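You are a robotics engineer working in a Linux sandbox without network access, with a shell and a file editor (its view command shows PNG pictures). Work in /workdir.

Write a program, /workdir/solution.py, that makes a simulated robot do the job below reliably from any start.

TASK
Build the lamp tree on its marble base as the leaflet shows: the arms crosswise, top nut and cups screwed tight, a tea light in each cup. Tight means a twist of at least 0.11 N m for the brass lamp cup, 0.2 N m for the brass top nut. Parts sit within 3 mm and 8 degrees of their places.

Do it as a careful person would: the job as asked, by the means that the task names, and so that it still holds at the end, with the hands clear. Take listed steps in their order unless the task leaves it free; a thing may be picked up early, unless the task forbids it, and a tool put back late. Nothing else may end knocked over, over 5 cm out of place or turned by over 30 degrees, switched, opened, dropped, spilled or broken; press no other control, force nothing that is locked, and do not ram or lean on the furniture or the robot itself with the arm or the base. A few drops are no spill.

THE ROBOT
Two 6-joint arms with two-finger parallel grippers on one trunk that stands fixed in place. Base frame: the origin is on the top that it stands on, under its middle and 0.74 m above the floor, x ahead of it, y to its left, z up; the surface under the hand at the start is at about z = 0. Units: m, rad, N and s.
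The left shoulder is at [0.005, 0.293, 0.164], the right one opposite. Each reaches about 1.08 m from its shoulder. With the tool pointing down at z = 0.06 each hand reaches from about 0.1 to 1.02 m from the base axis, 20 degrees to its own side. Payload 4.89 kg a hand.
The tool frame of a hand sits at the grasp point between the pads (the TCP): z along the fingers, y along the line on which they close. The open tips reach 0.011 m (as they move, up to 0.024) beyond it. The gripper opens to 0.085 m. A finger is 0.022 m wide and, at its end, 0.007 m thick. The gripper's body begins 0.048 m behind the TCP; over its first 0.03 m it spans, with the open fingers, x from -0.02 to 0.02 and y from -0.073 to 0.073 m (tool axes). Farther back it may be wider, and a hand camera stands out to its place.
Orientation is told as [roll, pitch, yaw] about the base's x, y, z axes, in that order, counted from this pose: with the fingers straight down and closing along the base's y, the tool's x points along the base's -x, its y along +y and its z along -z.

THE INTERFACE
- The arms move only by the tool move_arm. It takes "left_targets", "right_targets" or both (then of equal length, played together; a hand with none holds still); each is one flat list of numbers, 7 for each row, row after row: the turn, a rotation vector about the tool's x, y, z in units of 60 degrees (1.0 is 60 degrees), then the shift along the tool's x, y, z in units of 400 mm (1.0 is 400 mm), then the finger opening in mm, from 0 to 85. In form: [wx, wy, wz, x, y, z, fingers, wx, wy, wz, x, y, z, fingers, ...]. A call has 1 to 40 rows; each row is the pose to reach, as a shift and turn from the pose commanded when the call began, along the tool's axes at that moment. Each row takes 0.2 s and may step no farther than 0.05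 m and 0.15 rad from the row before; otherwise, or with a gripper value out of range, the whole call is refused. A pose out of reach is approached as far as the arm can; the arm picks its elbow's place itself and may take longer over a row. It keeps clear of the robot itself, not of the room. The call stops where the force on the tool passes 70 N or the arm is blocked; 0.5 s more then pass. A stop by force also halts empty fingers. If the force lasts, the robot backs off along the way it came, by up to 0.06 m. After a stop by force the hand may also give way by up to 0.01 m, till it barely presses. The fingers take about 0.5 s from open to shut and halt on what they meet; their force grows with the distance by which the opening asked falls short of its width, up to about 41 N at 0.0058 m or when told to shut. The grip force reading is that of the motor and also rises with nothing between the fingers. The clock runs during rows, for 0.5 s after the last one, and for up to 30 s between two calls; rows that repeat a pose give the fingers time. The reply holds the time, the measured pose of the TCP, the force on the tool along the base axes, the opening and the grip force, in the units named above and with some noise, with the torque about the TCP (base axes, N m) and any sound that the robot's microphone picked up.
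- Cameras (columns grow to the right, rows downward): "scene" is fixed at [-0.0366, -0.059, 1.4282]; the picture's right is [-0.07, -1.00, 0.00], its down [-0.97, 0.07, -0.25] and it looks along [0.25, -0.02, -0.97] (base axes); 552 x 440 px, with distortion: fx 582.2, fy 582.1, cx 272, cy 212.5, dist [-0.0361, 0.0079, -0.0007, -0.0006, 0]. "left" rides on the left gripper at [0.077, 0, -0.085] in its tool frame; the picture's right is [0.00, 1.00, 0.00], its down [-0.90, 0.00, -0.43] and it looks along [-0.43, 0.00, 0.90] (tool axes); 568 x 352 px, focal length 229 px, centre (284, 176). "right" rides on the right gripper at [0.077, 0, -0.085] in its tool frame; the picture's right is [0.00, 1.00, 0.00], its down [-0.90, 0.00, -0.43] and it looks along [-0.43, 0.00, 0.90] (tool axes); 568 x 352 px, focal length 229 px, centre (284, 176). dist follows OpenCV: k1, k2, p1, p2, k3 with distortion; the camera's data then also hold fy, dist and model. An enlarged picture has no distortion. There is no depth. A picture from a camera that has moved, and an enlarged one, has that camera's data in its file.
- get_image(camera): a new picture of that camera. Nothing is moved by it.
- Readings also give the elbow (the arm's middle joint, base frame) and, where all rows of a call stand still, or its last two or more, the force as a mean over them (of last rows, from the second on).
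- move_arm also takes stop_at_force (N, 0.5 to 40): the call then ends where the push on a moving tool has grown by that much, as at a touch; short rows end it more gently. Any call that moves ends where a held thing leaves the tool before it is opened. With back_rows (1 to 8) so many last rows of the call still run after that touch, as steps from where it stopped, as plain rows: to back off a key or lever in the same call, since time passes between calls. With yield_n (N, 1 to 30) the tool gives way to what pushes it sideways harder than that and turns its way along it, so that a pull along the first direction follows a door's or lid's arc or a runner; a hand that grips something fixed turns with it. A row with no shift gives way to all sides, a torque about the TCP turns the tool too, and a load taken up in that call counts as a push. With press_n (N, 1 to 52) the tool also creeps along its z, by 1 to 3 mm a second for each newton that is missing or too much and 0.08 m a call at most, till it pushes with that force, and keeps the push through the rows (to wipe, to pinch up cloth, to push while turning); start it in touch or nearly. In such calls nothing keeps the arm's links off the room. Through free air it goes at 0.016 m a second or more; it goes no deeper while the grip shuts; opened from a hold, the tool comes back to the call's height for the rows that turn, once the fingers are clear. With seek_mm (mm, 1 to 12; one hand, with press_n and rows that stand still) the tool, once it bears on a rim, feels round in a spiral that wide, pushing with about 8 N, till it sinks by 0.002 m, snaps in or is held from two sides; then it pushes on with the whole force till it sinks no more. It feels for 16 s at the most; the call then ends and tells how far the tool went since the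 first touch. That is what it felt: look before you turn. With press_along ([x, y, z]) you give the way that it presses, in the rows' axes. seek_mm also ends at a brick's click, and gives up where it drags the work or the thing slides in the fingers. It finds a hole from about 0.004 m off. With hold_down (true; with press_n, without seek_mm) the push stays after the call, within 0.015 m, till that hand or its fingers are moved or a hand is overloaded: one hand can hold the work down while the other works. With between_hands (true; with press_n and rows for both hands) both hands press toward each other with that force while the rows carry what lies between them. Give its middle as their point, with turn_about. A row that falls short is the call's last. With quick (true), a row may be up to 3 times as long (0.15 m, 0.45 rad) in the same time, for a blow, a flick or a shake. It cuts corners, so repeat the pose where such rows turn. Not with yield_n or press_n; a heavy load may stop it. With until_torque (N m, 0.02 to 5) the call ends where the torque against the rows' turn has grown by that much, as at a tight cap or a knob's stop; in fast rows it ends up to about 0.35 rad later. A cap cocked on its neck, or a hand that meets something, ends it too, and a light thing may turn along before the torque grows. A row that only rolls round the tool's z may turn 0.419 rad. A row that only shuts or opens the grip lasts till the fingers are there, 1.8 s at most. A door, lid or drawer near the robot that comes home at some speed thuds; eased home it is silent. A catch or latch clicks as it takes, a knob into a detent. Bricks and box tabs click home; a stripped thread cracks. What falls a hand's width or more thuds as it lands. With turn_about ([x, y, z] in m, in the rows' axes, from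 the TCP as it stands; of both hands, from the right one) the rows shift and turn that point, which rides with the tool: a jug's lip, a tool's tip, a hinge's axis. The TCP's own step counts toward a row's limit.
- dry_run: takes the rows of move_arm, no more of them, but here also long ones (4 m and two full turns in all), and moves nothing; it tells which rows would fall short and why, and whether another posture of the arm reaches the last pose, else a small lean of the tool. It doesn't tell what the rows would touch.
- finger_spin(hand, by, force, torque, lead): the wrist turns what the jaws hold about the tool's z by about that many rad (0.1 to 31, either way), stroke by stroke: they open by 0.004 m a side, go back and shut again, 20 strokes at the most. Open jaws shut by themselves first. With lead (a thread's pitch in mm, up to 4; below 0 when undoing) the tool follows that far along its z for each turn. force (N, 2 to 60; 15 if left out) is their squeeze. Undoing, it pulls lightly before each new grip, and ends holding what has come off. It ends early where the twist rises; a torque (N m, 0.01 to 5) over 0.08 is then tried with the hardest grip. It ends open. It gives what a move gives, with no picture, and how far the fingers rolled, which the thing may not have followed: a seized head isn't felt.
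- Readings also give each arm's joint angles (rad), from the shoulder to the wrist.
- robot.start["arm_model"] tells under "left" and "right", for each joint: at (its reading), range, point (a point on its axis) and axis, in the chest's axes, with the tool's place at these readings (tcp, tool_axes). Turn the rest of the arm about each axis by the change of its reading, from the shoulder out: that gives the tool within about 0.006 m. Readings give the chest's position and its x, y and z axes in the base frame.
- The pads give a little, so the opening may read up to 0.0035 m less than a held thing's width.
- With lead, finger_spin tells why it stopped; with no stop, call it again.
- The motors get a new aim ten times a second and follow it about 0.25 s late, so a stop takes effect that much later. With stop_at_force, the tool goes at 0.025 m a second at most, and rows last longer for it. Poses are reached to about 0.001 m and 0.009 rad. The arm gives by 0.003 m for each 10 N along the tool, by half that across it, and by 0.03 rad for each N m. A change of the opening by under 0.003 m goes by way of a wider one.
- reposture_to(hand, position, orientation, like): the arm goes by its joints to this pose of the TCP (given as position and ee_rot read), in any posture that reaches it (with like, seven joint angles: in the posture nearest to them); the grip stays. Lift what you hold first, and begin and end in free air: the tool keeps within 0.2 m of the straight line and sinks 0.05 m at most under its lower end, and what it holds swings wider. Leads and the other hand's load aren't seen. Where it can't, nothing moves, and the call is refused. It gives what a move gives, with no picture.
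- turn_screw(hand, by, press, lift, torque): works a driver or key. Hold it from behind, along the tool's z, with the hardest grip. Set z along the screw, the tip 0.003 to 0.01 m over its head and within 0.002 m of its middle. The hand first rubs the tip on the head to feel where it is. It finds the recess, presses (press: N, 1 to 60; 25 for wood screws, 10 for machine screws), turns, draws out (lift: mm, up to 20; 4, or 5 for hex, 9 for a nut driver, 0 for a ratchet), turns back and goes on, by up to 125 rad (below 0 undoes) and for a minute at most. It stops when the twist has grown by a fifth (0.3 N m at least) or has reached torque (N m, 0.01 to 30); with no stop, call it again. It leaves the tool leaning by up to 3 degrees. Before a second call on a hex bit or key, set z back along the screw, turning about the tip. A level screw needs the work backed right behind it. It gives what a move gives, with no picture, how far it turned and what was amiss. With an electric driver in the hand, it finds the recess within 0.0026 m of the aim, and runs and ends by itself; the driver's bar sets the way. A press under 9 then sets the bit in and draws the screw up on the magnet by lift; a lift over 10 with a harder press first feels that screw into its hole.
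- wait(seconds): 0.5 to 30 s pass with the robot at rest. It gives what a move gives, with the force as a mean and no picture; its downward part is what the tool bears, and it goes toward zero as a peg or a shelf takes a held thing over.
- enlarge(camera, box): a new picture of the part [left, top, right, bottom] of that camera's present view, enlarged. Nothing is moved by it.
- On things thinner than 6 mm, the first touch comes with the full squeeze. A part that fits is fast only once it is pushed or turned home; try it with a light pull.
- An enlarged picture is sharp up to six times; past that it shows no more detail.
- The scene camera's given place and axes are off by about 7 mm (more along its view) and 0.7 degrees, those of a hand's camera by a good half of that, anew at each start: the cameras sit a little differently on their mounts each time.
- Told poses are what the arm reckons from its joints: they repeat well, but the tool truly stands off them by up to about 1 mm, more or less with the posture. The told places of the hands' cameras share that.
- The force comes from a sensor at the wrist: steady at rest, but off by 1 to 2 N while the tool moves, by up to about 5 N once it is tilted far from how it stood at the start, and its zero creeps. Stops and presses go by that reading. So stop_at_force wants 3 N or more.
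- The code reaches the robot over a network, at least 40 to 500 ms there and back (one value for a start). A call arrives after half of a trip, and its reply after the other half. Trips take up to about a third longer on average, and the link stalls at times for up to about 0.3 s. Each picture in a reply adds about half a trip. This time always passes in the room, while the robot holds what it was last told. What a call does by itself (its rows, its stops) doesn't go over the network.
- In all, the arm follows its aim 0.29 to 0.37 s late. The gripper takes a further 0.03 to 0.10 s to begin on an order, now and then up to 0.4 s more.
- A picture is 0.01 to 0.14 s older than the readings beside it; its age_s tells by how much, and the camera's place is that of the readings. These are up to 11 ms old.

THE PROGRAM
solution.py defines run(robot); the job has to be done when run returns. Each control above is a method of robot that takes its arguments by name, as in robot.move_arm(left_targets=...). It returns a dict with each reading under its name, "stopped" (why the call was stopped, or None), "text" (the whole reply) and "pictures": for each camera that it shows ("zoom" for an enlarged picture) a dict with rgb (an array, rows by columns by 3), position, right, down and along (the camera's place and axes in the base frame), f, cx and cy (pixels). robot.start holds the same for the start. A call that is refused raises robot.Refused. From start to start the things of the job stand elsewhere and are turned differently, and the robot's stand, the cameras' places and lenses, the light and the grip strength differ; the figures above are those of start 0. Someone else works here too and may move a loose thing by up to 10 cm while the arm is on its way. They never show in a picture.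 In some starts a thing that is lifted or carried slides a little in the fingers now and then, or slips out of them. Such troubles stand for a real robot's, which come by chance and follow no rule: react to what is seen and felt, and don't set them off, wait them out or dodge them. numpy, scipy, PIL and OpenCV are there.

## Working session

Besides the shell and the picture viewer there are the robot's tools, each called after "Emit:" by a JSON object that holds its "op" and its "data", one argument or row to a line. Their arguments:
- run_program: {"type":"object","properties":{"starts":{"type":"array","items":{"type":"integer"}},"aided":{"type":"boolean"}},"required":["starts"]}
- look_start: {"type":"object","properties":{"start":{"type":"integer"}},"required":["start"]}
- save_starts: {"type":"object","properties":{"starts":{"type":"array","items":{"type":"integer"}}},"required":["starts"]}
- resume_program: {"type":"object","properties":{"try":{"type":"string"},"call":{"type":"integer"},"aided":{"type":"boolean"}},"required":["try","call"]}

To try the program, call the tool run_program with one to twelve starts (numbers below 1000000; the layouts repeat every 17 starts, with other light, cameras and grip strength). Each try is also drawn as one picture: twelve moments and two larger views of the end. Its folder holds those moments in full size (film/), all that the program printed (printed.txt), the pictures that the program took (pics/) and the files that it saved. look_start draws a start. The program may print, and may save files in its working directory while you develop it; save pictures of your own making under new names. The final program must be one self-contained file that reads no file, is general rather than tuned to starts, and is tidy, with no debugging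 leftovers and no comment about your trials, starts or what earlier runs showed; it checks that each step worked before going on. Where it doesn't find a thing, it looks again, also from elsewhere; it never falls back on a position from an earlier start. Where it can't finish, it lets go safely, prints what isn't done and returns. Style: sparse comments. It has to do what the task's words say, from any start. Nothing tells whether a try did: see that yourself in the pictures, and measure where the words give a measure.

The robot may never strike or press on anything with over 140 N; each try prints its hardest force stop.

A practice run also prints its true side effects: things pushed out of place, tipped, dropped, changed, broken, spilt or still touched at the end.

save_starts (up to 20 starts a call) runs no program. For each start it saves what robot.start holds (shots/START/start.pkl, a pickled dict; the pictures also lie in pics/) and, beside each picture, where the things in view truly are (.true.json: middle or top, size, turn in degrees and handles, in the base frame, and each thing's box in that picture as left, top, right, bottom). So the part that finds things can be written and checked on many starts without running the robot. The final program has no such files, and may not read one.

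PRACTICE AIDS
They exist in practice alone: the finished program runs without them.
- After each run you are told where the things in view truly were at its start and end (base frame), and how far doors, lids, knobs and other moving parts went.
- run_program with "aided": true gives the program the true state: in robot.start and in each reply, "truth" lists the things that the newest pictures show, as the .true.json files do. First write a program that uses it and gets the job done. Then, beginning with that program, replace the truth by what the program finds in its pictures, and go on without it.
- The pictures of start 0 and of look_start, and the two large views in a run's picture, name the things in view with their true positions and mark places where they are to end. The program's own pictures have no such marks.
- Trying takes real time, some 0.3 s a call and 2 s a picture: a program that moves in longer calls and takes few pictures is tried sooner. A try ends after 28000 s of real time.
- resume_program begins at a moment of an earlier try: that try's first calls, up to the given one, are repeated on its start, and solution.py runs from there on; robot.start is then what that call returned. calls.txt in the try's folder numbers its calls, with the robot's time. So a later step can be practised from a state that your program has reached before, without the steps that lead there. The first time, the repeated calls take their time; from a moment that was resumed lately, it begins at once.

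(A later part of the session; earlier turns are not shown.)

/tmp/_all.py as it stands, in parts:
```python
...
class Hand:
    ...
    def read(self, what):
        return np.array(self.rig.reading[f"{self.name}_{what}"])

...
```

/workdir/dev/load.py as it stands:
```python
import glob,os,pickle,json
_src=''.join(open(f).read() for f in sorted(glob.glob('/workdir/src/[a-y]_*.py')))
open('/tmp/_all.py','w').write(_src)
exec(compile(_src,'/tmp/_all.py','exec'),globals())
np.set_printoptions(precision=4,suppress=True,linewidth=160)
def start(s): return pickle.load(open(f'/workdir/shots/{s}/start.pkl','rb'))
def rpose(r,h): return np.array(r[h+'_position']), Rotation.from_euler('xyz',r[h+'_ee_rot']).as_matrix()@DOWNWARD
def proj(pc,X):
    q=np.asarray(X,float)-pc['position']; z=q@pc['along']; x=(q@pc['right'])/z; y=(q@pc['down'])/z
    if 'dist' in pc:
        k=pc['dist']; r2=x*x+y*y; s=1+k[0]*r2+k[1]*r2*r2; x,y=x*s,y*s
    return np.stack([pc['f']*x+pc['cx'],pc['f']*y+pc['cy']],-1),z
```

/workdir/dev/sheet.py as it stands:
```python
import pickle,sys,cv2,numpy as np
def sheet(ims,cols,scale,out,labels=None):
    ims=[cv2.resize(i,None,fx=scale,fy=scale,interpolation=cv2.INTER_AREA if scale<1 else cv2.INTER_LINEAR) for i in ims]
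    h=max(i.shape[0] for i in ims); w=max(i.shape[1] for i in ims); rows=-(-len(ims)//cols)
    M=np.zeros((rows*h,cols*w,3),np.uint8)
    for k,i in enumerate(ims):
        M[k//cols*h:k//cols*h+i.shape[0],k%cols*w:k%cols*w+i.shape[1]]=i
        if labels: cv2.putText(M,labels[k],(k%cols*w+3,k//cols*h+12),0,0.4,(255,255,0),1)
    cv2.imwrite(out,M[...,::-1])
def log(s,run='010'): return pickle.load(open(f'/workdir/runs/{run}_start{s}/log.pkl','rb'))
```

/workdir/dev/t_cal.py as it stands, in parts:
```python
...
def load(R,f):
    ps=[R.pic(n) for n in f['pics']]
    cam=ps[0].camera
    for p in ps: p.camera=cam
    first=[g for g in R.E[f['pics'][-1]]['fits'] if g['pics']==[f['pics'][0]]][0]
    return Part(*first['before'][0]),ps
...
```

```bash
cd /workdir && ls runs/037_start80/pics | tail -40 && cat dev/vis.py && cat dev/dbg.py | head -80
```

```text
710_zoom.json
710_zoom.png
714_zoom.json
714_zoom.png
731_zoom.json
731_zoom.png
817_zoom.json
817_zoom.png
825_left.json
825_left.png
828_zoom.json
828_zoom.png
838_left.json
838_left.png
843_zoom.json
843_zoom.png
846_zoom.json
846_zoom.png
849_zoom.json
849_zoom.png
863_zoom.json
863_zoom.png
923_zoom.json
923_zoom.png
929_right.json
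929_right.png
932_zoom.json
932_zoom.png
942_right.json
942_right.png
943_zoom.json
943_zoom.png
946_zoom.json
946_zoom.png
949_zoom.json
949_zoom.png
952_zoom.json
952_zoom.png
964_zoom.json
964_zoom.png
exec(open('/workdir/dev/load.py').read()); exec(open('/workdir/dev/sheet.py').read())
import time,copy
NAMES={'marble lamp base':'base','long lamp arm':'long arm','short lamp arm':'short arm','brass top nut':'top nut','brass lamp cup':'cup'}
def tparts(T):
    out=[]
    for t in T:
        k=NAMES.get(t['name'],t['name'])
        if k in SHAPES:
            p=Part(k,[*t['centre'][:2],t['foot_top_z'][0]],about_z(np.radians(t['yaw']))); p.tilt=t['tilt']; out.append(p)
    return out
def mk(L): return [Part(*p) for p in L]
class Run:
    def __init__(s,name):
        s.name=name; d=pickle.load(open(glob.glob(f'/workdir/runs/{name}/log.pkl')[0],'rb')); s.E={e['n']:e for e in d['log']}; s.table=d['table']
    def pic(s,n):
        e=s.E[n]; cam=Camera.__new__(Camera); cam.__dict__.update(e['cam']); data=dict(e['data']); data['rgb']=cv2.imdecode(data['rgb'],1)
        p=Picture(data,cam,e['place'],e['balls'],mk(e['held'])); p.raw=data['rgb']; p.n=n; p.e=e; p.zoom=data['f']>240; p.truth=tparts(e['truth']); return p
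    def fits(s,kind=None):
        return [f for e in s.E.values() for f in e['fits'] if kind in (None,f['before'][0][0])]
def overlay(p,parts,covers=(),k=2,crop=None):
    im=cv2.resize(np.ascontiguousarray(getattr(p,'raw',p.rgb.astype(np.uint8))),None,fx=k,fy=k,interpolation=cv2.INTER_CUBIC)
    E=Edges(p,parts,covers)
    if len(E.points):
        uv=(E.layout()[1]+0.5)*k-0.5
        for u in uv: cv2.circle(im,tuple(np.round(u*16).astype(int)),10,(0,255,255),-1,cv2.LINE_AA,4)
        if crop:
            lo=np.maximum(uv.min(0)-crop,0).astype(int); hi=(uv.max(0)+crop).astype(int); im=im[lo[1]:hi[1],lo[0]:hi[0]]
    return im
PAL=np.array([[60,110,70],[255,255,255],[220,180,0],[200,140,90],[255,0,0],[0,255,0],[0,120,255],[0,0,0]],np.uint8)
def cropat(p,part,im,m=0.012):
    uv=p.project(part.surroundings(m).reshape(-1,3)); k=im.shape[0]/p.rgb.shape[0]
    lo=np.maximum(uv.min(0)*k,0).astype(int); hi=(uv.max(0)*k).astype(int); return im[lo[1]:hi[1],lo[0]:hi[0]]
def near(p,part): return min([t for t in p.truth if t.kind==part.kind],key=lambda t:np.linalg.norm(t.place-part.place),default=None)


# ======== dev only
import pickle,time,traceback
np.set_printoptions(precision=4,suppress=True,linewidth=200)
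NAMES={'marble lamp base':'base','long lamp arm':'long arm','short lamp arm':'short arm','brass top nut':'top nut','brass lamp cup':'cup'}
class D: truth=[]; log=[]; rig=None; calls=0; pics=0; verbose=False; scene=None; npic=0; keep=True; quiet=False
_TR=open('trace.txt','w')
def P(*a): print(f"[{D.rig.reading['clock'] if D.rig else 0:6.1f} c{D.calls} p{D.npic}]",*a,file=_TR,flush=True)
def true_near(part):
    T=[t for t in D.truth if NAMES.get(t['name'],t['name'])==part.kind]
    if not T: return 'no truth'
    c=part.at([0,0,HEIGHT[part.kind]/2]); t=min(T,key=lambda t:np.linalg.norm(t['centre']-c))
    y=f" dyaw {np.degrees(wrap(heading(part.frame)-np.radians(t['yaw']),np.pi/2)):.1f}" if part.kind in('base','long arm','short arm') else ''
    return f"err {np.round((c-t['centre'])*1000,1)} tilt {t['tilt']}/{np.degrees(np.arccos(min(1,part.frame[2,2]))):.1f}{y}"
class Spy:
    def __init__(s,r): s._r=r; s.start=r.start; s.Refused=r.Refused
    def __getattr__(s,k):
        f=getattr(s._r,k)
        def g(**kw):
            r=f(**kw); D.calls+=1
            if r.get('pictures'):
                D.npic+=1
                if 'truth' in r: D.truth=r['truth']
            if k=='move_arm':
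                h='left' if 'left_targets' in kw else 'right'
                ex=[l for l in r['text'].split('\n') if not l.startswith(('left','right','chest','clock','stops so')) and l.strip()]
                if D.verbose or r['stopped'] or any('sound' in l.lower() or 'hear' in l.lower() for l in ex):
                    P('   mv',h,len(kw[h+'_targets'])//7,{a:b for a,b in kw.items() if 'targets' not in a},r[h+'_position'],r[h+'_ee_rot'],'F',r[h+'_ft_force'],'T',r[h+'_ft_torque'],'w',r[h+'_grip_width'],r[h+'_grasp_force'],'|',r['stopped'],'|',' / '.join(ex)[:200])
            elif k=='wait' and D.verbose:
                h=D.verbose
                P('   wt',r[h+'_position'],r[h+'_ee_rot'],'F',r[h+'_ft_force'],'T',r[h+'_ft_torque'],'w',r[h+'_grip_width'],r[h+'_grasp_force'])
            return r
        return g
_Rig_init=Rig.__init__
def _ri(s,robot): _Rig_init(s,robot); D.rig=s
Rig.__init__=_ri
_Pic_init=Picture.__init__
def _pi(s,data,camera,place,balls,held):
    _Pic_init(s,data,camera,place,balls,held); s.n=D.npic
    if D.keep: D.log.append(dict(n=D.npic,data={k:(cv2.imencode('.png',v)[1] if k=='rgb' else v) for k,v in data.items()},cam=dict(camera.__dict__),place=place,balls=balls,held=[(p.kind,p.place,p.frame) for p in held],truth=D.truth,
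        tree=[(p.kind,p.place.copy(),p.frame.copy()) for p in (D.scene.tree if D.scene else [])],loose=[(p.kind,p.place.copy(),p.frame.copy()) for p in (D.scene.loose if D.scene else [])],fits=[]))
Picture.__init__=_pi
_Scene_init=Scene.__init__
def _si(s,a): _Scene_init(s,a); D.scene=s
Scene.__init__=_si
_fit=fit
def fit(parts,pictures,doubt,covers=(),axes=np.eye(3),pivot=None,camera_doubt=(0,)*6):
    before=[(p.kind,p.place.copy(),p.frame.copy()) for p in parts]; t=time.process_time()
    r=_fit(parts,pictures,doubt,covers,axes,pivot,camera_doubt)
    if D.quiet: return r
    if D.keep: D.log[-1]['fits'].append(dict(before=before,after=[(p.kind,p.place.copy(),p.frame.copy()) for p in parts],pics=[p.n for p in pictures],doubt=doubt,covers=[(p.kind,p.place.copy(),p.frame.copy()) for p in covers],axes=axes,pivot=pivot,support=r))
    P(f"  fit {parts[0].kind}x{len(parts)} pics{[p.n for p in pictures]} sup {r:.2f} at {parts[0].place} moved {np.round((parts[0].place-before[0][1])*1000,1)}",true_near(parts[0]),f'{time.process_time()-t:.1f}s')
    return r
_match=match
def match(picture,part,reach,covers):
    q=D.quiet; D.quiet=True; g=(part.kind,part.place.copy(),part.frame.copy()); r=_match(picture,part,reach,covers); D.quiet=q
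    if not q: P(f'    match {part.kind} pic {picture.n} {r:.2f} at {part.place}',true_near(part)); note(picture,g,reach,covers,part,r)
    return r
def note(picture,g,reach,covers,part,r):
    if D.keep: D.log[-1].setdefault('matches',[]).append(dict(before=g,reach=reach,covers=[(p.kind,p.place.copy(),p.frame.copy()) for p in covers],after=(part.kind,part.place.copy(),part.frame.copy()),merit=r))
_maw=match_any_way
def match_any_way(picture,part,reach,covers):
    D.quiet=True; t=time.process_time(); g=(part.kind,part.place.copy(),part.frame.copy()); r=_maw(picture,part,reach,covers); D.quiet=False
    P(f'    any way {part.kind} pic {picture.n} {r:.2f} at {part.middle} lean {np.degrees(part.lean):.0f}',true_near(part),f'{time.process_time()-t:.1f}s'); note(picture,g,reach,covers,part,r); return r
_forget=Scene.forget
def _fg(s,part): P('  forget',part.kind,part.place,true_near(part)); _forget(s,part)
Scene.forget=_fg
def trace(cls,name,res=False):
    f=getattr(cls,name)
    def show(a): return a.name if isinstance(a,Hand) else f'{a.kind}@{a.place}' if isinstance(a,(Part,Seat)) else f'hold{a.tilt}' if isinstance(a,Hold) else [show(x) for x in a] if isinstance(a,(tuple,list)) else '' if callable(a) else np.round(a,3) if isinstance(a,float) else a
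    def g(s,*a,**k):
        P(name,*[show(x) for x in a]); r=f(s,*a,**k)
        if res: P('  ->',name,show(r))
        return r
    setattr(cls,name,g)
def finish():
    pickle.dump(dict(log=D.log,table=(D.scene.table.felt,D.scene.table.covered,D.scene.table.prisms,D.scene.table.bounds)),open('log.pkl','wb'))
    P('cpu',time.process_time())
```

```bash
cd /workdir && ls runs/037_start80/pics | grep png | sort -n | tail -30 | tr '\n' ' '; cat dev/sheet.py; cat dev/r2.py
```

```text
1963_zoom.png 1964_zoom.png 1965_zoom.png 1969_right.png 1970_zoom.png 1971_zoom.png 1972_zoom.png 1977_left.png 1980_zoom.png 1983_left.png 1986_zoom.png 1989_left.png 1992_zoom.png 1996_left.png 2000_left.png 2004_left.png 2005_zoom.png 2006_zoom.png 2011_right.png 2012_zoom.png 2013_zoom.png 2014_zoom.png 2015_zoom.png 2016_zoom.png 2021_left.png 2024_zoom.png 2027_left.png 2030_zoom.png 2034_left.png 2037_zoom.png import pickle,sys,cv2,numpy as np
def sheet(ims,cols,scale,out,labels=None):
    ims=[cv2.resize(i,None,fx=scale,fy=scale,interpolation=cv2.INTER_AREA if scale<1 else cv2.INTER_LINEAR) for i in ims]
    h=max(i.shape[0] for i in ims); w=max(i.shape[1] for i in ims); rows=-(-len(ims)//cols)
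    M=np.zeros((rows*h,cols*w,3),np.uint8)
    for k,i in enumerate(ims):
        M[k//cols*h:k//cols*h+i.shape[0],k%cols*w:k%cols*w+i.shape[1]]=i
        if labels: cv2.putText(M,labels[k],(k%cols*w+3,k//cols*h+12),0,0.4,(255,255,0),1)
    cv2.imwrite(out,M[...,::-1])
def log(s,run='010'): return pickle.load(open(f'/workdir/runs/{run}_start{s}/log.pkl','rb'))
for n in ('calibrate','search'): trace(Mover,n)
for n in ('pick','inspect','free_spot','set_down','bring_nearer','lower'): trace(Handler,n,True)
for n in ('install','aim','put','fasten','seated','look_at_seat','best_quarter'): trace(Builder,n,True)
def loud(cls,name,static=False):
    f=getattr(cls,name)
    def g(s,hand,*a,**k):
        old=D.verbose; D.verbose=hand.name
        try: return f(hand,*a,**k) if static else f(s,hand,*a,**k)
        finally: D.verbose=old
    setattr(cls,name,g)
loud(Handler,'lower')
_tg=Builder.tighten
def tg(hand,seat,end,felt):
    n=len(felt); keep=list(felt)
    class L(list):
        def clear(s): P('   cleared',np.round(s,2).tolist()); list.clear(s)
    l=L(felt); r=_tg(hand,seat,end,l); felt[:]=l
    P('  tighten',seat.kind,r,'grip',hand.read('grasp_force'),'F',hand.read('ft_force'),np.round(l[n:],2).tolist()); return r
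Builder.tighten=staticmethod(tg)
_tw=Hand.twist
def tw(s,angle,axis,lead=0.0,step=0.14,**o):
    a=s.rolled; r=_tw(s,angle,axis,lead,step,**o)
    if lead: P(f'  stroke {angle:.2f} went {s.rolled-a:.2f}','grip',s.read('grasp_force'),'F',s.read('ft_force'),'T',s.read('ft_torque')[2],bool(r))
    return r
Hand.twist=tw
def dump_truth(tag):
    r=D.rig.robot.get_image(camera='scene')
    for t in r.get('truth',[]):
        if t['name'] in NAMES or t['name'] in SHAPES: P('   T',tag,t['name'],t['centre'],'tilt',t.get('tilt'),'yaw',t.get('yaw'))
class Abort(Exception): pass
_ps=Builder.persist; D.troubles=0
def ps(s,step,tries=7):
    def st(m):
        if m: dump_truth('after')
        try: return step(m)
        except Trouble as t:
            P('TROUBLE',t,[f.name for f in traceback.extract_tb(t.__traceback__)][1:],[(h.name,h.pose,h.width) for h in s.hands]); D.troubles+=1
            if D.troubles>9: raise Abort()
            raise
    return _ps(s,st,tries)
Builder.persist=ps
_mv=Rig.move
def mv(s,a):
    if s.reading['clock']>3600: raise Abort()
    return _mv(s,a)
Rig.move=mv
_run=run
def run(robot):
    try: _run(Spy(robot))
    except Exception: P(traceback.format_exc()); print(traceback.format_exc()[-300:])
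    print('clock',D.rig.reading['clock'])
    finish()
```

```bash
cd /workdir && python - <<'E'
exec(open('dev/sheet.py').read())
import glob,os
names='2000_left 2004_left 2005_zoom 2006_zoom 2011_right 2012_zoom 2013_zoom 2014_zoom 2015_zoom 2016_zoom 2021_left 2024_zoom 2027_left 2030_zoom 2034_left 2037_zoom'.split()
ims=[]
for n in names:
    i=cv2.imread(f'runs/037_start80/pics/{n}.png')[...,::-1]
    s=min(400/i.shape[1],300/i.shape[0]); ims.append(cv2.resize(i,None,fx=s,fy=s,interpolation=cv2.INTER_AREA))
sheet(ims,4,1,'/tmp/s80.png',names)
E
```

```text
(no output)
```

View /tmp/s80.png

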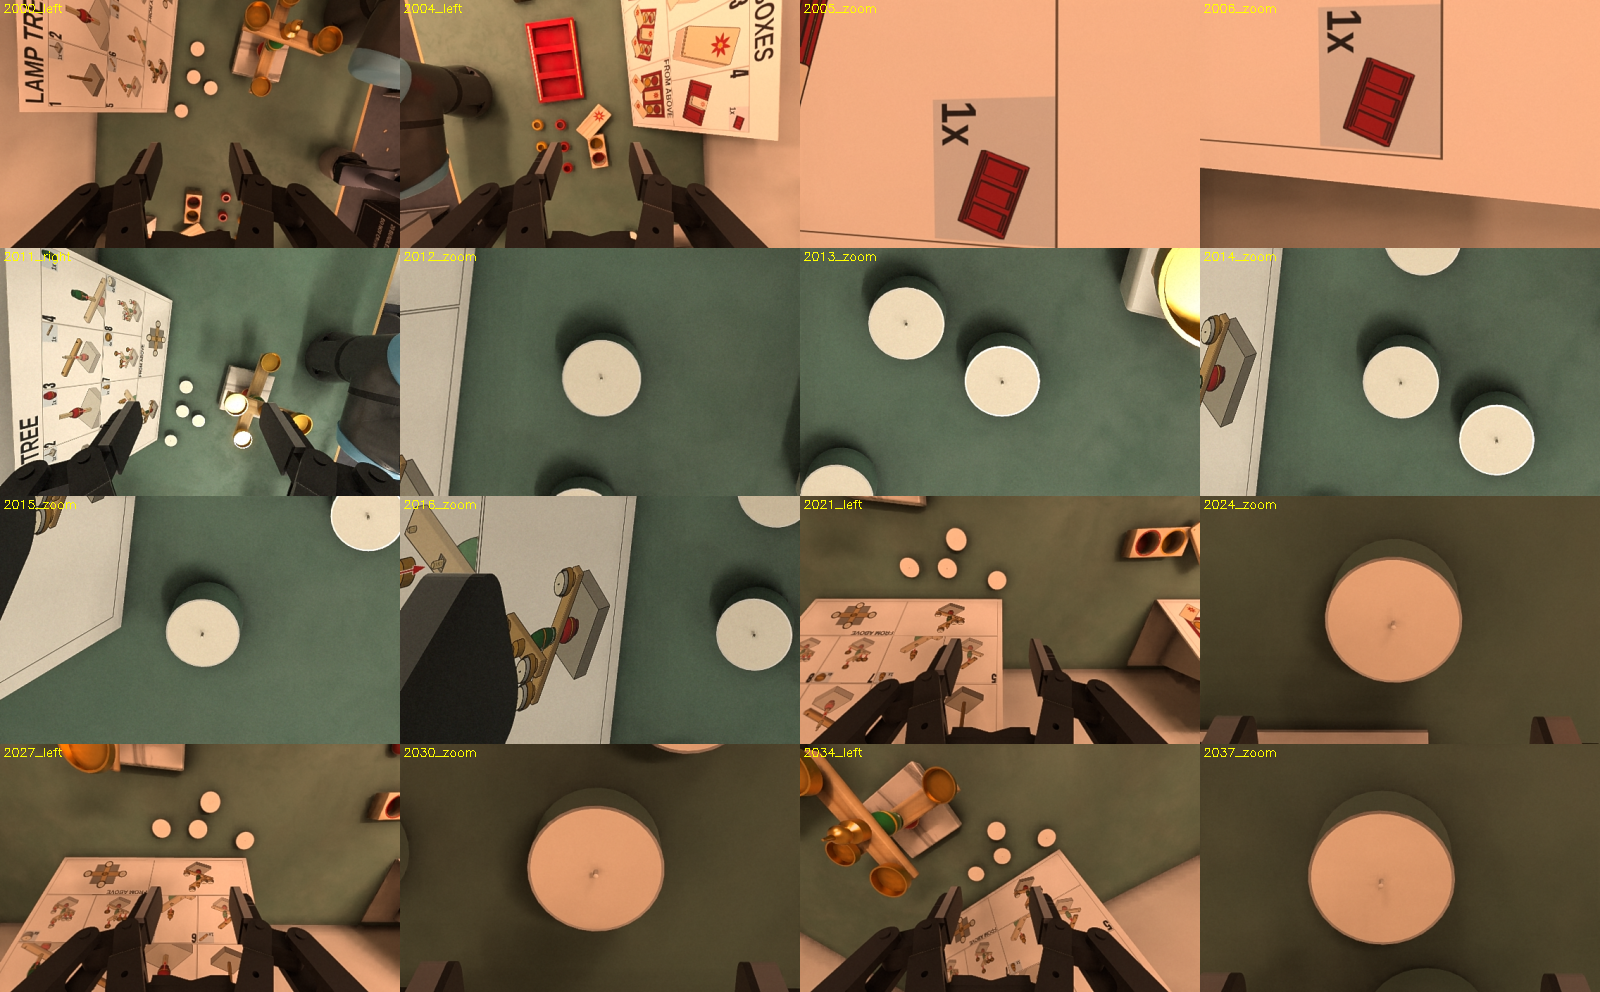

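```bash
cd /workdir && cat src/e_sight.py
```

```text
# ---------------------------------------------------------------- pictures and edge fitting

def edge_strength(step):
    return step / (step + 0.15)


class Camera:
    """A hand's camera: where it sits in the tool frame, and the colour of the felt as it sees it."""

    def __init__(self, data, tool):
        place, frame = tool
        self.place = frame.T @ (data["position"] - place)
        self.axes = self.told_axes = frame.T @ np.c_[data["right"], data["down"], data["along"]]
        self.f, self.centre = data["f"], np.array([data["cx"], data["cy"]]) - 0.5
        self.size, self.felt = np.array(data["rgb"].shape[1::-1]), None


class View:
    """What a hand's camera sees from one pose, past the balls that cover the robot and past the part it holds."""

    def __init__(self, camera, tool, balls, held):
        self.camera, self.tool, self.held = camera, tool, held
        self.f, self.centre, self.size = camera.f, camera.centre, camera.size
        self.balls = balls[(balls[:, :3] - self.eye) @ self.axes[:, 2] > balls[:, 3] + 0.005]

    @property
    def eye(self):
        return self.tool[0] + self.tool[1] @ self.camera.place

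    @property
    def axes(self):
        return self.tool[1] @ self.camera.axes

    def project(self, points):
        local = (points - self.eye) @ self.axes
        return self.centre + self.f * local[..., :2] / np.maximum(local[..., 2:], 1e-3)

    def scale(self, point):
        return self.f / max((point - self.eye) @ self.axes[:, 2], 1e-3)

    def on_level(self, pixels, z):
        rays = np.concatenate([(pixels - self.centre) / self.f, np.ones_like(pixels[..., :1])], -1) @ self.axes.T
        return self.eye + rays * (z - self.eye[2]) / np.minimum(rays[..., 2:], -1e-3)

    def shows(self, points, parts=()):
        """Which points lie in the picture and are hidden neither by the robot nor by the parts."""
        pixels, rays = self.project(points), unit(self.eye - points)
        shown = ((pixels > 2) & (pixels < self.size - 3)).all(1)
        offsets = self.balls[:, :3] - points[:, None]
        along = np.maximum((offsets * rays[:, None]).sum(2), 0)
        shown &= ((offsets ** 2).sum(2) - along ** 2 > self.balls[:, 3] ** 2).all(1)
        for part in [*self.held, *parts]:
            for solid in SHAPES[part.kind]:
                shown[shown] = ~solid.blocks((points[shown] - part.place) @ part.frame, rays[shown] @ part.frame)
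        return shown


class Picture(View):
    def __init__(self, data, camera, place, balls, held):
        frame = np.c_[data["right"], data["down"], data["along"]] @ camera.told_axes.T
        super().__init__(camera, (place, turn(turn_vector(frame))), balls, held)
        self.f, self.centre = data["f"], np.array([data["cx"], data["cy"]]) - 0.5
        self.rgb = cv2.GaussianBlur(np.asarray(data["rgb"], np.float32), (0, 0), 0.8)
        self.size = np.array(self.rgb.shape[1::-1])

    def sample(self, pixels):
        grid = pixels.astype(np.float32)
        return cv2.remap(self.rgb, grid[..., 0], grid[..., 1], cv2.INTER_LINEAR, borderMode=cv2.BORDER_REPLICATE)

    def blot(self, pieces):
        """A mask of the convex hulls of some sets of points."""
        mask = np.zeros(self.rgb.shape[:2], np.uint8)
        for points in pieces:
            corners = np.clip(self.project(points.reshape(-1, 3)) * 16, -1e6, 1e6).astype(np.int32)
            cv2.fillConvexPoly(mask, cv2.convexHull(corners), 1, cv2.LINE_8, 4)
        return mask

    def silhouette(self, parts):
        return self.blot(part.at(solid.rings[i:i + 2]) for part in parts for solid in SHAPES[part.kind]
                         for i in range(len(solid.rings) - 1))

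    @cached_property
    def robot_mask(self):
        angles = np.arange(16) * np.pi / 8
        sight = unit(self.balls[:, :3] - self.eye)
        across = unit(np.cross(sight, self.axes[:, 1]))
        rims = across[:, None] * np.cos(angles)[:, None] + np.cross(sight, across)[:, None] * np.sin(angles)[:, None]
        return self.blot(self.balls[:, None, :3] + 1.05 * self.balls[:, None, 3:] * rims) > 0

    @cached_property
    def edge_maps(self):
        """The edge strength across each of eight directions."""
        down, right = np.gradient(self.rgb, axis=(0, 1)) / (self.rgb.mean(2, keepdims=True) + 30)
        angles = np.arange(8, dtype=np.float32) * np.pi / 8
        return [edge_strength(2 * np.linalg.norm(right * np.cos(a) + down * np.sin(a), axis=2)) for a in angles]

    def hidden(self, parts=()):
        """A mask of what the robot, its load and the parts cover."""
        return self.robot_mask | grown(self.silhouette([*self.held, *parts]), 2)

    @cached_property
    def colours(self):
        """For each pixel, the nearest of the known colours; hues count from the felt's."""
        logs = np.log(self.rgb + 6)
        hue = logs[..., [0, 2]] - logs[..., 1:2]
        if self.camera.felt is None:
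            greenish = hue[(hue[..., 0] < 0.02) & (hue[..., 1] < -0.08) & (self.rgb[..., 1] > 40)]
            self.camera.felt = np.median(greenish, 0)
            for _ in range(4):
                self.camera.felt = np.median(greenish[np.linalg.norm(greenish - self.camera.felt, axis=1) < 0.1], 0)
        hue = hue - self.camera.felt
        nearest = np.argmin([((hue - np.float32(tone)) ** 2).sum(2) for _, tone in TONES], 0)
        colours = np.array([colour for colour, _ in TONES], np.uint8)[nearest]
        colours[(self.rgb.max(2) < 32) & (colours <= WHITE)] = DARK
        return colours


class Edges:
    """The edges of some parts as one picture should show them."""

    def __init__(self, picture, parts, covers=()):
        self.picture, self.anchor = picture, parts[0]
        points, tangents = [], []
        for part in parts:
            for solid in [solid for solid in SHAPES[part.kind] if not (solid.shiny and part.upright)]:
                at, along = solid.edges((picture.eye - part.place) @ part.frame)
                points.append(part.at(at))
                tangents.append(along @ part.frame.T)
        points, tangents = np.vstack(points), np.vstack(tangents)
        shown = picture.shows(points, [*parts, *covers])
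        shown &= np.linalg.norm(np.cross(tangents, unit(picture.eye - points)), axis=1) > 0.15
        self.points = (points[shown] - self.anchor.place) @ self.anchor.frame
        self.tangents = tangents[shown] @ self.anchor.frame

    def layout(self):
        """Places, pixels and picture normals of the edge points, and how a shift in space moves the pixels."""
        picture, points = self.picture, self.anchor.at(self.points)
        pixels = picture.project(points)
        along = unit(picture.project(points + 1e-4 * self.tangents @ self.anchor.frame.T) - pixels)
        rates = np.stack([picture.project(points + 1e-5 * axis) - pixels for axis in np.eye(3)], 2) / 1e-5
        return points, pixels, along[:, ::-1] * [1, -1], rates

    def contrast(self, pixels, normals, reach):
        """Offsets along the normals, and the edge strength at each."""
        offsets = np.arange(-np.ceil(reach) - 2, np.ceil(reach) + 2.1, 0.5)
        colours = self.picture.sample(pixels[:, None] + offsets[:, None] * normals[:, None])
        step = np.linalg.norm(colours[:, 4:] - colours[:, :-4], axis=2) / (colours[:, 2:-2].mean(2) + 30)
        return offsets[2:-2], edge_strength(step)

    def match(self, reach):
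        """For each point: its place, the offset of the nearest good edge, the offset's rates and a weight."""
        points, pixels, normals, rates = self.layout()
        rates = np.einsum("ni,nij->nj", normals, rates)
        scale = np.median(np.linalg.norm(rates, axis=1))
        reach = max(reach * scale, 1.5)
        offsets, strength = self.contrast(pixels, normals, reach)
        before, here, after = strength[:, :-2], strength[:, 1:-1], strength[:, 2:]
        merit = here * (here >= before) * (here > after) * np.exp(-(offsets[1:-1] / reach) ** 2)
        pick = np.arange(len(merit)), merit.argmax(1)
        bend = np.minimum(before[pick] - 2 * here[pick] + after[pick], -1e-6)
        found = offsets[1:-1][pick[1]] + np.clip(0.25 * (before[pick] - after[pick]) / bend, -0.25, 0.25)
        noise = np.hypot(0.4, 0.00015 * scale)
        weight = here[pick] ** 2 * (merit[pick] > 0) / (1 + (found / max(noise, reach / 3)) ** 2) ** 2
        return points, found / noise, rates / noise, weight

    def support(self):
        """The share of the points that lie on an edge of the picture."""
        _, offset, _, weight = self.match(0.0006)
        return np.mean((weight > 0.03) & (abs(offset) < 2))


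def search_edges(sights, pivot, reach, axes):
    """The shift and turn, within reach, that brings most edges onto those of the pictures."""
    random, tables = np.random.default_rng(0), []
    for edges in sights:
        points, pixels, normals, rates = (a[::1 + len(a) // 250] for a in edges.layout())
        slopes = np.concatenate([rates @ axes, np.cross((points - pivot)[:, None], rates) @ axes], 2) * reach
        extents = np.sqrt((np.einsum("ni,nij->nj", normals, slopes) ** 2).mean(0))
        direction = np.round(np.arctan2(normals[:, 1], normals[:, 0]) * 8 / np.pi).astype(int) % 8
        tables.append((edges.picture, pixels, direction, slopes, extents))
    best = np.zeros((1, 6))
    for spread, kept in ((1, 25), (0.25, 10), (0.1, 4), (0.03, 1)):
        trials = np.repeat(best, 1500 // len(best), 0)
        trials = np.vstack([best, np.clip(trials + spread * random.uniform(-1, 1, trials.shape), -1, 1)])
        merit = 0
        for picture, pixels, direction, slopes, extents in tables:
            blur = next(b for b in np.geomspace(0.5, 500, 40)
                        if np.prod(np.maximum(spread * extents / b, 1)) < 300 / len(best) ** 0.5)
            strength = np.stack([cv2.GaussianBlur(layer, (0, 0), blur / 2) for layer in picture.edge_maps])
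            at = np.clip(pixels[..., None] + slopes @ trials.T + 0.5, 0, picture.size[:, None] - 1).astype(int)
            merit = merit + strength[direction[:, None], at[:, 1], at[:, 0]].sum(0)
        best = trials[np.argsort(-merit)[:kept]]
    return best[0] * reach


def move_together(parts, shift, spin=(0, 0, 0), pivot=None):
    pivot = parts[0].place if pivot is None else pivot
    for part in parts:
        part.place, part.frame = pivot + shift + turn(spin) @ (part.place - pivot), turn(spin) @ part.frame


def fit(parts, pictures, doubt, covers=(), axes=np.eye(3), pivot=None, camera_doubt=(0,) * 6):
    """Moves the parts, as one body, onto their edges in the pictures; returns how well they then agree (0 to 1).

    doubt tells how far off they may be: three shifts along the axes and three turns about them.
    With camera_doubt the camera's mount is fitted too.
    """
    anchor, camera = parts[0], pictures[0].camera
    pivot = np.zeros(3) if pivot is None else (pivot - anchor.place) @ anchor.frame
    firmness = 4 / np.maximum(np.r_[doubt, camera_doubt], 1e-7) ** 2
    total = np.zeros(12)

    def look():
        return [edges for edges in (Edges(picture, parts, covers) for picture in pictures) if len(edges.points) > 12]

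    sights = look()
    if sights and not any(camera_doubt):
        total[:6] = search_edges(sights, anchor.at(pivot), np.array(doubt), axes)
        move_together(parts, axes @ total[:3], axes @ total[3:6], anchor.at(pivot))
        sights = look()
    if not sights:
        return 0.0
    for width in (0.003, 0.002, 0.0015) * any(camera_doubt) + (0.001, 0.001, 0.0007, 0.0007, 0.0005, 0.0004, 0.0004):
        system, pull = np.diag(firmness), -firmness * total
        for edges in sights:
            points, offset, rates, weight = edges.match(width)
            frame, eye = edges.picture.tool[1], edges.picture.eye
            slopes = np.hstack([rates @ axes, np.cross(points - anchor.at(pivot), rates) @ axes,
                                -rates @ frame, -np.cross(points - eye, rates) @ frame])
            weight = weight * min(1, 200 / len(weight))
            system += slopes.T @ (slopes * weight[:, None])
            pull += slopes.T @ (offset * weight)
        step = np.linalg.solve(system, pull)
        total += step
        move_together(parts, axes @ step[:3], axes @ step[3:6], anchor.at(pivot))
        camera.place, camera.axes = camera.place + step[6:9], turn(step[9:]) @ camera.axes
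    return np.average([edges.support() for edges in sights], weights=[len(edges.points) for edges in sights])


def calibrate(base, pictures):
    """Finds the camera's true mount from pictures of the base at several rolls of the hand.

    Returns whether one mount suits them all about as well as a fit to each alone.
    """
    camera, seen, supports = pictures[0].camera, [], []
    for picture in pictures:
        copy = base.copy()
        fit([copy], [picture], [0.02, 0.02, 0.012, 0, 0, 0.05])
        support = fit([copy], [picture], [0.003, 0.003, 0.005, 0.03, 0.03, 0.02])
        if support > 0.5:
            seen.append((picture, copy))
            supports.append(support)
    if len(seen) < 3:
        return False
    spin = np.median([picture.tool[1].T @ np.cross(copy.frame[:, 2], UP) for picture, copy in seen], 0)
    places = [picture.eye + turn(picture.tool[1] @ spin) @ (copy.place - picture.eye) for picture, copy in seen]
    system = np.vstack([np.c_[np.eye(3)[:, :2], -picture.tool[1]] for picture, _ in seen])
    answer = np.linalg.lstsq(system, np.concatenate(places), rcond=None)[0]
    camera.place, camera.axes = camera.place + answer[2:], turn(spin) @ camera.axes
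    base.place, base.frame = np.r_[answer[:2], 0], about_z(heading(seen[0][1].frame))
    support = fit([base], [picture for picture, _ in seen], [0.01, 0.01, 0, 0, 0, 0.05],
                  camera_doubt=[0.008] * 3 + [0.01] * 3)
    return support > 0.88 * np.mean(supports)
```

```bash
cd /workdir && cat src/g_rig.py src/k_move.py; cat dev/load.py
```

```text
# ---------------------------------------------------------------- moving, feeling and looking

HANDS = ("left", "right")
OTHER_HAND = {"left": "right", "right": "left"}
WIDE_OPEN = 0.085
STILL = (np.zeros(3), np.zeros(3))


class Load:
    """A held part, with its pose in the tool frame."""

    def __init__(self, part, hold, tool):
        self.kind, self.hold = part.kind, hold
        self.note(part, tool)

    def note(self, part, tool):
        self.inside = Part(self.kind, tool[1].T @ (part.place - tool[0]), tool[1].T @ part.frame)

    def part(self, tool):
        return Part(self.kind, tool[0] + tool[1] @ self.inside.place, tool[1] @ self.inside.frame)

    def tool_for(self, place, yaw):
        """The tool's place and frame for setting the part down there."""
        frame = tipped(yaw, self.hold.lean) @ self.inside.frame.T
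        return place - frame @ self.inside.place, frame

    def balls(self):
        balls = self.inside.balls()
        return np.c_[self.inside.at(balls[:, :3]), balls[:, 3]]


class Hand:
    """One hand's controls in terms of poses."""

    def __init__(self, rig, name):
        self.rig, self.name, self.arm = rig, name, Arm(name, rig.reading)
        self.camera = Camera(rig.reading["pictures"][name], self.tool)
        self.asked, self.load = WIDE_OPEN, None

    @property
    def other(self):
        return self.rig.hands[OTHER_HAND[self.name]]

    def read(self, what):
        return np.array(self.rig.reading[f"{self.name}_{what}"])

    @property
    def tool(self):
        return self.read("position"), Rotation.from_euler("xyz", self.read("ee_rot")).as_matrix() @ DOWNWARD

    @property
    def pose(self):
        place, frame = self.tool
        return np.r_[place, yaw_and_tilt(frame)]

    @property
    def width(self):
        return float(self.read("grip_width"))

    @property
    def rolled(self):
        """The wrist's roll, counted clockwise."""
        return self.read("joint angles")[6] * self.arm.flip[1]

    def grips(self, kind):
        return -0.004 < self.width - WIDTH[kind] < 0.002

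    def balls(self):
        return self.arm.balls(*self.tool, self.width, np.delete(self.read("joint angles"), 2))

    def send(self, steps, **options):
        """Plays rows of (turn, shift) in the tool's axes; tells why they stopped, or None."""
        rows = [[*np.divide(spin, np.pi / 3), *np.divide(shift, 0.4), 1000 * self.asked] for spin, shift in steps]
        stopped = self.rig.move({self.name + "_targets": np.ravel(rows).tolist(), **options})
        if self.load and not self.grips(self.load.kind):
            raise Trouble(f"the {self.load.kind} slipped out of the fingers")
        return stopped

    def go(self, goal, swing):
        """Moves straight to a pose, swinging the yaw about that far."""
        for _ in range(8):
            now, (place, frame) = self.pose, self.tool
            swing += wrap(goal[3] - now[3] - swing)
            poses = between(now, np.r_[goal[:3], now[3] + swing, goal[4]], 0.04, 0.12)
            if self.send([(turn_vector(frame.T @ tool_frame(*p[3:])), frame.T @ (p[:3] - place)) for p in poses[:22]]):
                raise Trouble(f"the {self.name} arm was stopped on its way")
            swing -= poses[:22][-1, 3] - now[3]
            miss = self.pose - goal
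            if len(poses) <= 22 and np.linalg.norm(miss[:3]) < 0.004 and np.abs(wrap(miss[3:])).max() < 0.03:
                return
        raise NoWay(f"the {self.name} arm did not get to its place")

    def shift(self, offset, spin=(0, 0, 0), step=0.02, **options):
        """Shifts and turns the tool, both given in the base frame."""
        frame = self.tool[1]
        count = int(np.clip(np.ceil(max(np.linalg.norm(offset) / step, np.linalg.norm(spin) / 0.12)), 1, 40))
        return self.send([(s * frame.T @ spin, s * frame.T @ offset) for s in np.arange(1, count + 1) / count], **options)

    def align(self, place, frame):
        """A short move, as exact as the arm's smallest steps allow."""
        for _ in range(3):
            self.rig.settle()
            now, facing = self.tool
            spin = turn_vector(frame @ facing.T)
            if abs(place - now).max() < 0.00065 and abs(spin).max() < 0.006:
                return
            if self.shift(place - now, spin):
                raise Trouble(f"the {self.name} arm was stopped on its way")
        if np.linalg.norm(place - self.tool[0]) > 0.003:
            raise NoWay(f"the {self.name} arm did not get to its place")

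    def descend(self, place, frame):
        """Comes straight down to a pose, feeling its way."""
        self.align(np.r_[place[:2], self.pose[2]], frame)
        if self.shift(place - self.tool[0], step=0.004, stop_at_force=5):
            raise Trouble(f"the {self.name} hand met something on its way down")
        self.align(place, frame)

    def twist(self, angle, axis, lead=0.0, step=0.14, **options):
        """Turns the tool clockwise round an upright axis, sinking by lead for each turn."""
        place, frame = self.tool
        angles = np.linspace(0, angle, int(np.clip(np.ceil(abs(angle) / step), 1, 40)) + 1)[1:]
        shifts = [axis + about_z(-a) @ (place - axis) - lead * a / (2 * np.pi) * UP - place for a in angles]
        return self.send([(-a * frame[2], frame.T @ shift) for a, shift in zip(angles, shifts)], **options)

    def roll(self, angle, step=0.4):
        angles = np.linspace(0, angle, int(abs(angle) / step) + 2)[1:]
        if self.send([(a * UP, np.zeros(3)) for a in angles]):
            raise Trouble(f"the {self.name} arm was stopped on its way")

    def grip(self, opening):
        if opening != self.asked:
            self.asked = opening
            self.send([STILL])

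    def force(self):
        self.rig.settle()
        return self.read("ft_force")

    def torque(self):
        """The torque against a clockwise turn."""
        self.rig.settle()
        return self.read("ft_torque")[2]

    def view(self, pose):
        tool = pose[:3], tool_frame(*pose[3:])
        balls = np.vstack([self.arm.balls(*tool, self.width), self.other.balls(), MAST])
        return View(self.camera, tool, balls, [self.load.part(tool)] if self.load else [])

    def picture(self, points=None):
        """A picture; with points, enlarged to hold them."""
        self.rig.settle()
        if points is None:
            data = self.rig.robot.get_image(camera=self.name)["pictures"][self.name]
        else:
            view = View(self.camera, self.tool, MAST, [])
            pixels = np.clip(view.project(np.reshape(points, (-1, 3))), 0, view.size)
            half = view.size / 2 * np.clip(((np.ptp(pixels, axis=0) + 6) / view.size).max(), 1 / 6, 1)
            middle = np.clip((pixels.min(0) + pixels.max(0)) / 2, half, view.size - half)
            box = np.round(np.r_[middle - half, middle + half]).astype(int).tolist()
            data = self.rig.robot.enlarge(camera=self.name, box=box)["pictures"]["zoom"]
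        balls = np.vstack([self.balls(), self.other.balls(), MAST])
        return Picture(data, self.camera, self.tool[0], balls, [self.load.part(self.tool)] if self.load else [])


class Rig:
    """The robot with its newest readings."""

    def __init__(self, robot):
        self.robot, self.reading, self.settled = robot, robot.start, True
        self.hands = {name: Hand(self, name) for name in HANDS}

    def move(self, arguments):
        try:
            self.reading, self.settled = self.robot.move_arm(**arguments), False
        except self.robot.Refused as refusal:
            raise Trouble(f"a move was refused ({refusal})") from refusal
        return self.reading["stopped"]

    def settle(self):
        if not self.settled:
            self.reading, self.settled = self.robot.wait(seconds=0.5), True


# ---------------------------------------------------------------- getting about and searching

CRUISE = 0.265
ARM_TO_ARM = 0.025


class Mover:
    """Moves one hand at a time while the other rests aloft."""

    def __init__(self, robot):
        self.rig = Rig(robot)
        self.hands = list(self.rig.hands.values())
        self.scene = Scene([hand.arm for hand in self.hands])
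        self.rests = {}
        self.choose_rests()

    def choose_rests(self):
        table = self.scene.table
        prisms = table.prisms + [prism for part in self.scene.finished_tree() for prism in part.prisms()]
        for hand in self.hands:
            poses = np.array([[0.33, -y * hand.arm.flip[1], 0.55, 0, 0] for y in np.arange(0.48, 0.1, -0.02)])
            slack = Space(hand.arm, hand_balls(WIDE_OPEN), prisms, MAST, table.bounds).slack(poses)
            self.rests[hand] = poses[np.argmax(np.minimum(slack, 0.025))]

    def space(self, hand, tool_balls, parts, other_balls=None):
        """The room among those parts; unless told otherwise, the other arm is taken to be at rest."""
        if other_balls is None:
            rest = self.rests[hand.other]
            other_balls = hand.other.arm.balls(rest[:3], tool_frame(*rest[3:]), hand.other.width)
        table = self.scene.table
        prisms = table.prisms + [prism for part in parts for prism in part.prisms()]
        return Space(hand.arm, tool_balls, prisms, np.vstack([MAST, other_balls + [0, 0, 0, ARM_TO_ARM]]), table.bounds)

    def present_space(self, hand, other_balls=None):
        tool_balls = np.vstack([hand_balls(hand.width)] + ([hand.load.balls()] if hand.load else []))
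        return self.space(hand, tool_balls, self.scene.tree + self.scene.loose, other_balls)

    def raised(self, hand, pose, top=CRUISE):
        """The pose lifted toward that height as far as there is room."""
        poses = between(pose, np.r_[pose[:2], max(pose[2], top), pose[3:]])
        own, *slack = self.present_space(hand).slack(np.vstack([pose, poses]))
        return np.vstack([pose, poses[np.logical_and.accumulate(slack >= np.clip(own - 0.002, -0.05, 0.008))]])[-1]

    def lift_out(self, hand):
        rise = self.raised(hand, hand.pose)[2] - hand.pose[2]
        if rise > 0.005:
            hand.shift(rise * UP, step=0.005, stop_at_force=10)

    def _way(self, hand, start, goal):
        space, rest = self.present_space(hand, hand.other.balls()), self.rests[hand]
        for wanted in (0.018, 0.008):
            corners = space.route(start, goal, wanted)
            if corners:
                return corners
        back = space.route(start, rest, 0.006)
        forth = back and space.route(back[-1], goal, 0.006)
        if not forth:
            raise NoWay(f"the {hand.name} arm has no clear way")
        return back + forth

    def _move(self, hand, goal):
        """Long ways lead over the top of the tree, wherever it may stand by then."""
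        far = np.linalg.norm(goal[:2] - hand.pose[:2]) > 0.13 or abs(wrap(goal[3] - hand.pose[3])) > 0.8
        for aim in [self.raised(hand, hand.pose), self.raised(hand, goal)] * int(far) + [goal]:
            last = hand.pose
            if np.abs(wrap(aim - last)).max() > 0.004:
                for corner in self._way(hand, last, aim):
                    try:
                        hand.go(corner, corner[3] - last[3])
                    except NoWay:
                        hand.go(last, (last[3] - corner[3]) / 2)
                        raise
                    last = corner

    def rest(self, hand):
        if np.linalg.norm(hand.pose[:3] - self.rests[hand][:3]) > 0.01:
            self._move(hand, self.rests[hand])

    def travel(self, hand, goal):
        self.choose_rests()
        self.rest(hand.other)
        self._move(hand, goal)

    def viewpoint(self, hand, poses, points, covers=()):
        """Among the free poses, the first that shows the points about as well as any; or None."""
        best, most = None, 0.4
        for pose in poses[self.present_space(hand).slack(poses) > 0.01]:
            share = hand.view(pose).shows(points, covers).mean()
            if share > most + 0.1:
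                best, most = pose, share
            if most > 0.9:
                break
        return best

    def search(self, found, near=None, views=12, for_loose=True):
        """Looks from one place after another, wherever most is still unseen, until found() holds."""
        if found():
            return True
        right, left, back = self.scene.table.bounds
        spots = np.array(list(product(np.arange(0.08, back, 0.04), np.arange(right + 0.02, left, 0.04), [0.02])))
        unseen = np.ones(len(spots)) if near is None else 0.05 + np.exp(-((spots - near) ** 2).sum(1) / 0.15 ** 2)
        across = np.arange(right + 0.1, left - 0.1, 0.13)
        poses = np.array(list(product((0.22, 0.33, 0.44), across, [0.38], (0, -1.7, 1.7), [-0.3])))
        options = []
        for hand in [hand for hand in self.hands if not hand.other.load]:
            for pose in poses[self.present_space(hand).slack(poses) > 0.02]:
                view = hand.view(pose)
                close = np.linalg.norm((spots - view.eye)[:, :2], axis=1) < 0.3
                options.append((hand, pose, view.shows(spots, self.scene.tree) & close))
        for _ in range(min(views, len(options))):
            gains = [(unseen @ shown) / (1 + np.linalg.norm(hand.pose[:3] - pose[:3])) for hand, pose, shown in options]
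            hand, pose, shown = options.pop(int(np.argmax(gains)))
            self.travel(hand, pose)
            self.scene.look(hand, for_loose)
            unseen[shown] *= 0.2
            if found():
                return True
        return False

    def find_tree(self, for_loose=True):
        near = self.scene.tree[0].place if self.scene.tree else None
        if not self.search(lambda: not self.scene.tree_lost, near, for_loose=for_loose):
            raise Trouble("the marble base was not found")

    def overlook(self, hand, for_loose):
        self.travel(hand, np.array([0.33, -0.25 * hand.arm.flip[1], 0.42, 0, -0.3]))
        self.scene.look(hand, for_loose)

    def calibrate(self, hand):
        offsets = sorted(product(np.arange(-0.15, 0.16, 0.05), np.arange(-0.15, 0.16, 0.05), (0, 0.4, -0.4)),
                         key=lambda offset: np.hypot(*offset[:2]) + 0.1 * abs(offset[2]))
        for attempt in range(4):
            self.find_tree(for_loose=False)
            base, pictures = self.scene.tree[0], []
            mount = hand.camera.place, hand.camera.axes
            for yaw in (-2, 0, 2):
                poses = np.array([[*base.place[:2] + (x, y), 0.27 + 0.02 * attempt, yaw + swing, 0]
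                                  for x, y, swing in offsets])
                pose = self.viewpoint(hand, poses, base.at(SHAPES["base"][0].rings[2]) + 0.003 * UP)
                if pose is not None:
                    self.travel(hand, pose)
                    pictures.append(hand.picture(base.surroundings(0.02)))
            if pictures and calibrate(base, pictures):
                return
            hand.camera.place, hand.camera.axes = mount
            self.scene.tree_lost = True
        raise Trouble(f"the {hand.name} camera could not be calibrated")

    def survey(self):
        """Finds the base, calibrates both cameras on it, then maps the table and the parts."""
        first = max(self.hands, key=lambda hand: -hand.pose[1] * hand.arm.flip[1])
        for hand in (first.other, first):
            hand.grip(WIDE_OPEN)
            self.overlook(hand, for_loose=False)
        self.calibrate(first)
        self.calibrate(first.other)
        self.scene.table.clear()
        for hand in (first.other, first):
            self.overlook(hand, for_loose=True)
        self.search(lambda: not self.scene.missing(), views=6)
        self.choose_rests()
import glob,os,pickle,json
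_src=''.join(open(f).read() for f in sorted(glob.glob('/workdir/src/[a-y]_*.py')))
open('/tmp/_all.py','w').write(_src)
exec(compile(_src,'/tmp/_all.py','exec'),globals())
np.set_printoptions(precision=4,suppress=True,linewidth=160)
def start(s): return pickle.load(open(f'/workdir/shots/{s}/start.pkl','rb'))
def rpose(r,h): return np.array(r[h+'_position']), Rotation.from_euler('xyz',r[h+'_ee_rot']).as_matrix()@DOWNWARD
def proj(pc,X):
    q=np.asarray(X,float)-pc['position']; z=q@pc['along']; x=(q@pc['right'])/z; y=(q@pc['down'])/z
    if 'dist' in pc:
        k=pc['dist']; r2=x*x+y*y; s=1+k[0]*r2+k[1]*r2*r2; x,y=x*s,y*s
    return np.stack([pc['f']*x+pc['cx'],pc['f']*y+pc['cy']],-1),z
```

```bash
cd /workdir && ls runs/037_start80/pics | grep png | sort -n | head -24 | tr '\n' ' '; python - <<'E'
exec(open('dev/load.py').read())
def hues(f):
    rgb=cv2.GaussianBlur(cv2.imread(f)[...,::-1].astype(np.float32),(0,0),0.8)
    logs=np.log(rgb+6); return rgb,logs[...,[0,2]]-logs[...,1:2]
def felt(f):
    rgb,hue=hues(f)
    g=hue[(hue[...,0]<0.02)&(hue[...,1]<-0.08)&(rgb[...,1]>40)]
    m=np.median(g,0)
    for _ in range(4): m=np.median(g[np.linalg.norm(g-m,axis=1)<0.1],0)
    return m,len(g)/rgb[...,0].size
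P='runs/037_start80/pics/'
for side in('left','right'):
    fs=sorted(glob.glob(P+f'*_{side}.png'),key=lambda f:int(os.path.basename(f).split('_')[0]))
    for f in fs[:4]+fs[-3:]: print(f,felt(f))
for n in('2024_zoom','2030_zoom','2037_zoom','2012_zoom'):
    rgb,hue=hues(P+n+'.png'); h,w=rgb.shape[:2]
    print(n,rgb[h//2-30,w//2-20],hue[h//2-30,w//2-20],'felt',rgb[h//2,w//6],hue[h//2,w//6])
E
```

```text
000_left.png 000_right.png 000_scene.png 006_left.png 012_right.png 013_zoom.png 018_zoom.png 023_zoom.png 028_zoom.png 034_zoom.png 039_zoom.png 046_zoom.png 051_left.png 052_zoom.png 054_zoom.png 055_zoom.png 056_zoom.png 057_zoom.png 058_zoom.png 064_right.png 066_zoom.png 067_zoom.png 068_zoom.png 069_zoom.png runs/037_start80/pics/000_left.png (array([-0.455 , -0.8596], dtype=float32), 0.002270726632522407)
runs/037_start80/pics/006_left.png (array([-0.001 , -0.1354], dtype=float32), 0.004891565300896287)
runs/037_start80/pics/051_left.png (array([-0.0004, -0.1342], dtype=float32), 0.00465148847631242)
runs/037_start80/pics/682_left.png (array([-0.3475, -0.9708], dtype=float32), 0.002835907490396927)
runs/037_start80/pics/2021_left.png (array([nan, nan], dtype=float32), 0.0)
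runs/037_start80/pics/2027_left.png (array([-0.0662, -0.7046], dtype=float32), 0.00010003201024327785)
runs/037_start80/pics/2034_left.png (array([-0.5883, -1.0132], dtype=float32), 0.00271086747759283)
runs/037_start80/pics/000_right.png (array([-0.1458, -0.2382], dtype=float32), 0.35594390204865556)
runs/037_start80/pics/012_right.png (array([-0.1377, -0.2302], dtype=float32), 0.634062900128041)
runs/037_start80/pics/064_right.png (array([-0.1391, -0.2319], dtype=float32), 0.622409170934699)
runs/037_start80/pics/083_right.png (array([-0.1393, -0.2298], dtype=float32), 0.42140985115236873)
runs/037_start80/pics/1921_right.png (array([-0.1351, -0.2329], dtype=float32), 0.4351992637644046)
runs/037_start80/pics/1969_right.png (array([-0.1344, -0.2314], dtype=float32), 0.4571662932138284)
runs/037_start80/pics/2011_right.png (array([-0.1347, -0.2317], dtype=float32), 0.44941881402048656)
2024_zoom [225.8293 155.6191 109.9053] [ 0.3608 -0.3325] felt [72.9364 62.9272 40.1675] [ 0.1356 -0.4008]
2030_zoom [227.5872 157.8931 111.441 ] [ 0.3543 -0.3333] felt [71.5935 61.4588 39.5772] [ 0.14   -0.3921]
2037_zoom [221.5034 151.7667 105.9778] [ 0.366  -0.3428] felt [69.6453 61.553  39.1641] [ 0.1131 -0.4026]
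2012_zoom [218.3345 198.7932 165.7162] [ 0.0911 -0.1762] felt [63.6395 72.7242 57.3281] [-0.1226 -0.2176]
numpy/_core/fromnumeric.py:3860: RuntimeWarning: Mean of empty slice.
  return _methods._mean(a, axis=axis, dtype=dtype,
numpy/_core/_methods.py:136: RuntimeWarning: invalid value encountered in divide
  ret = um.true_divide(
```

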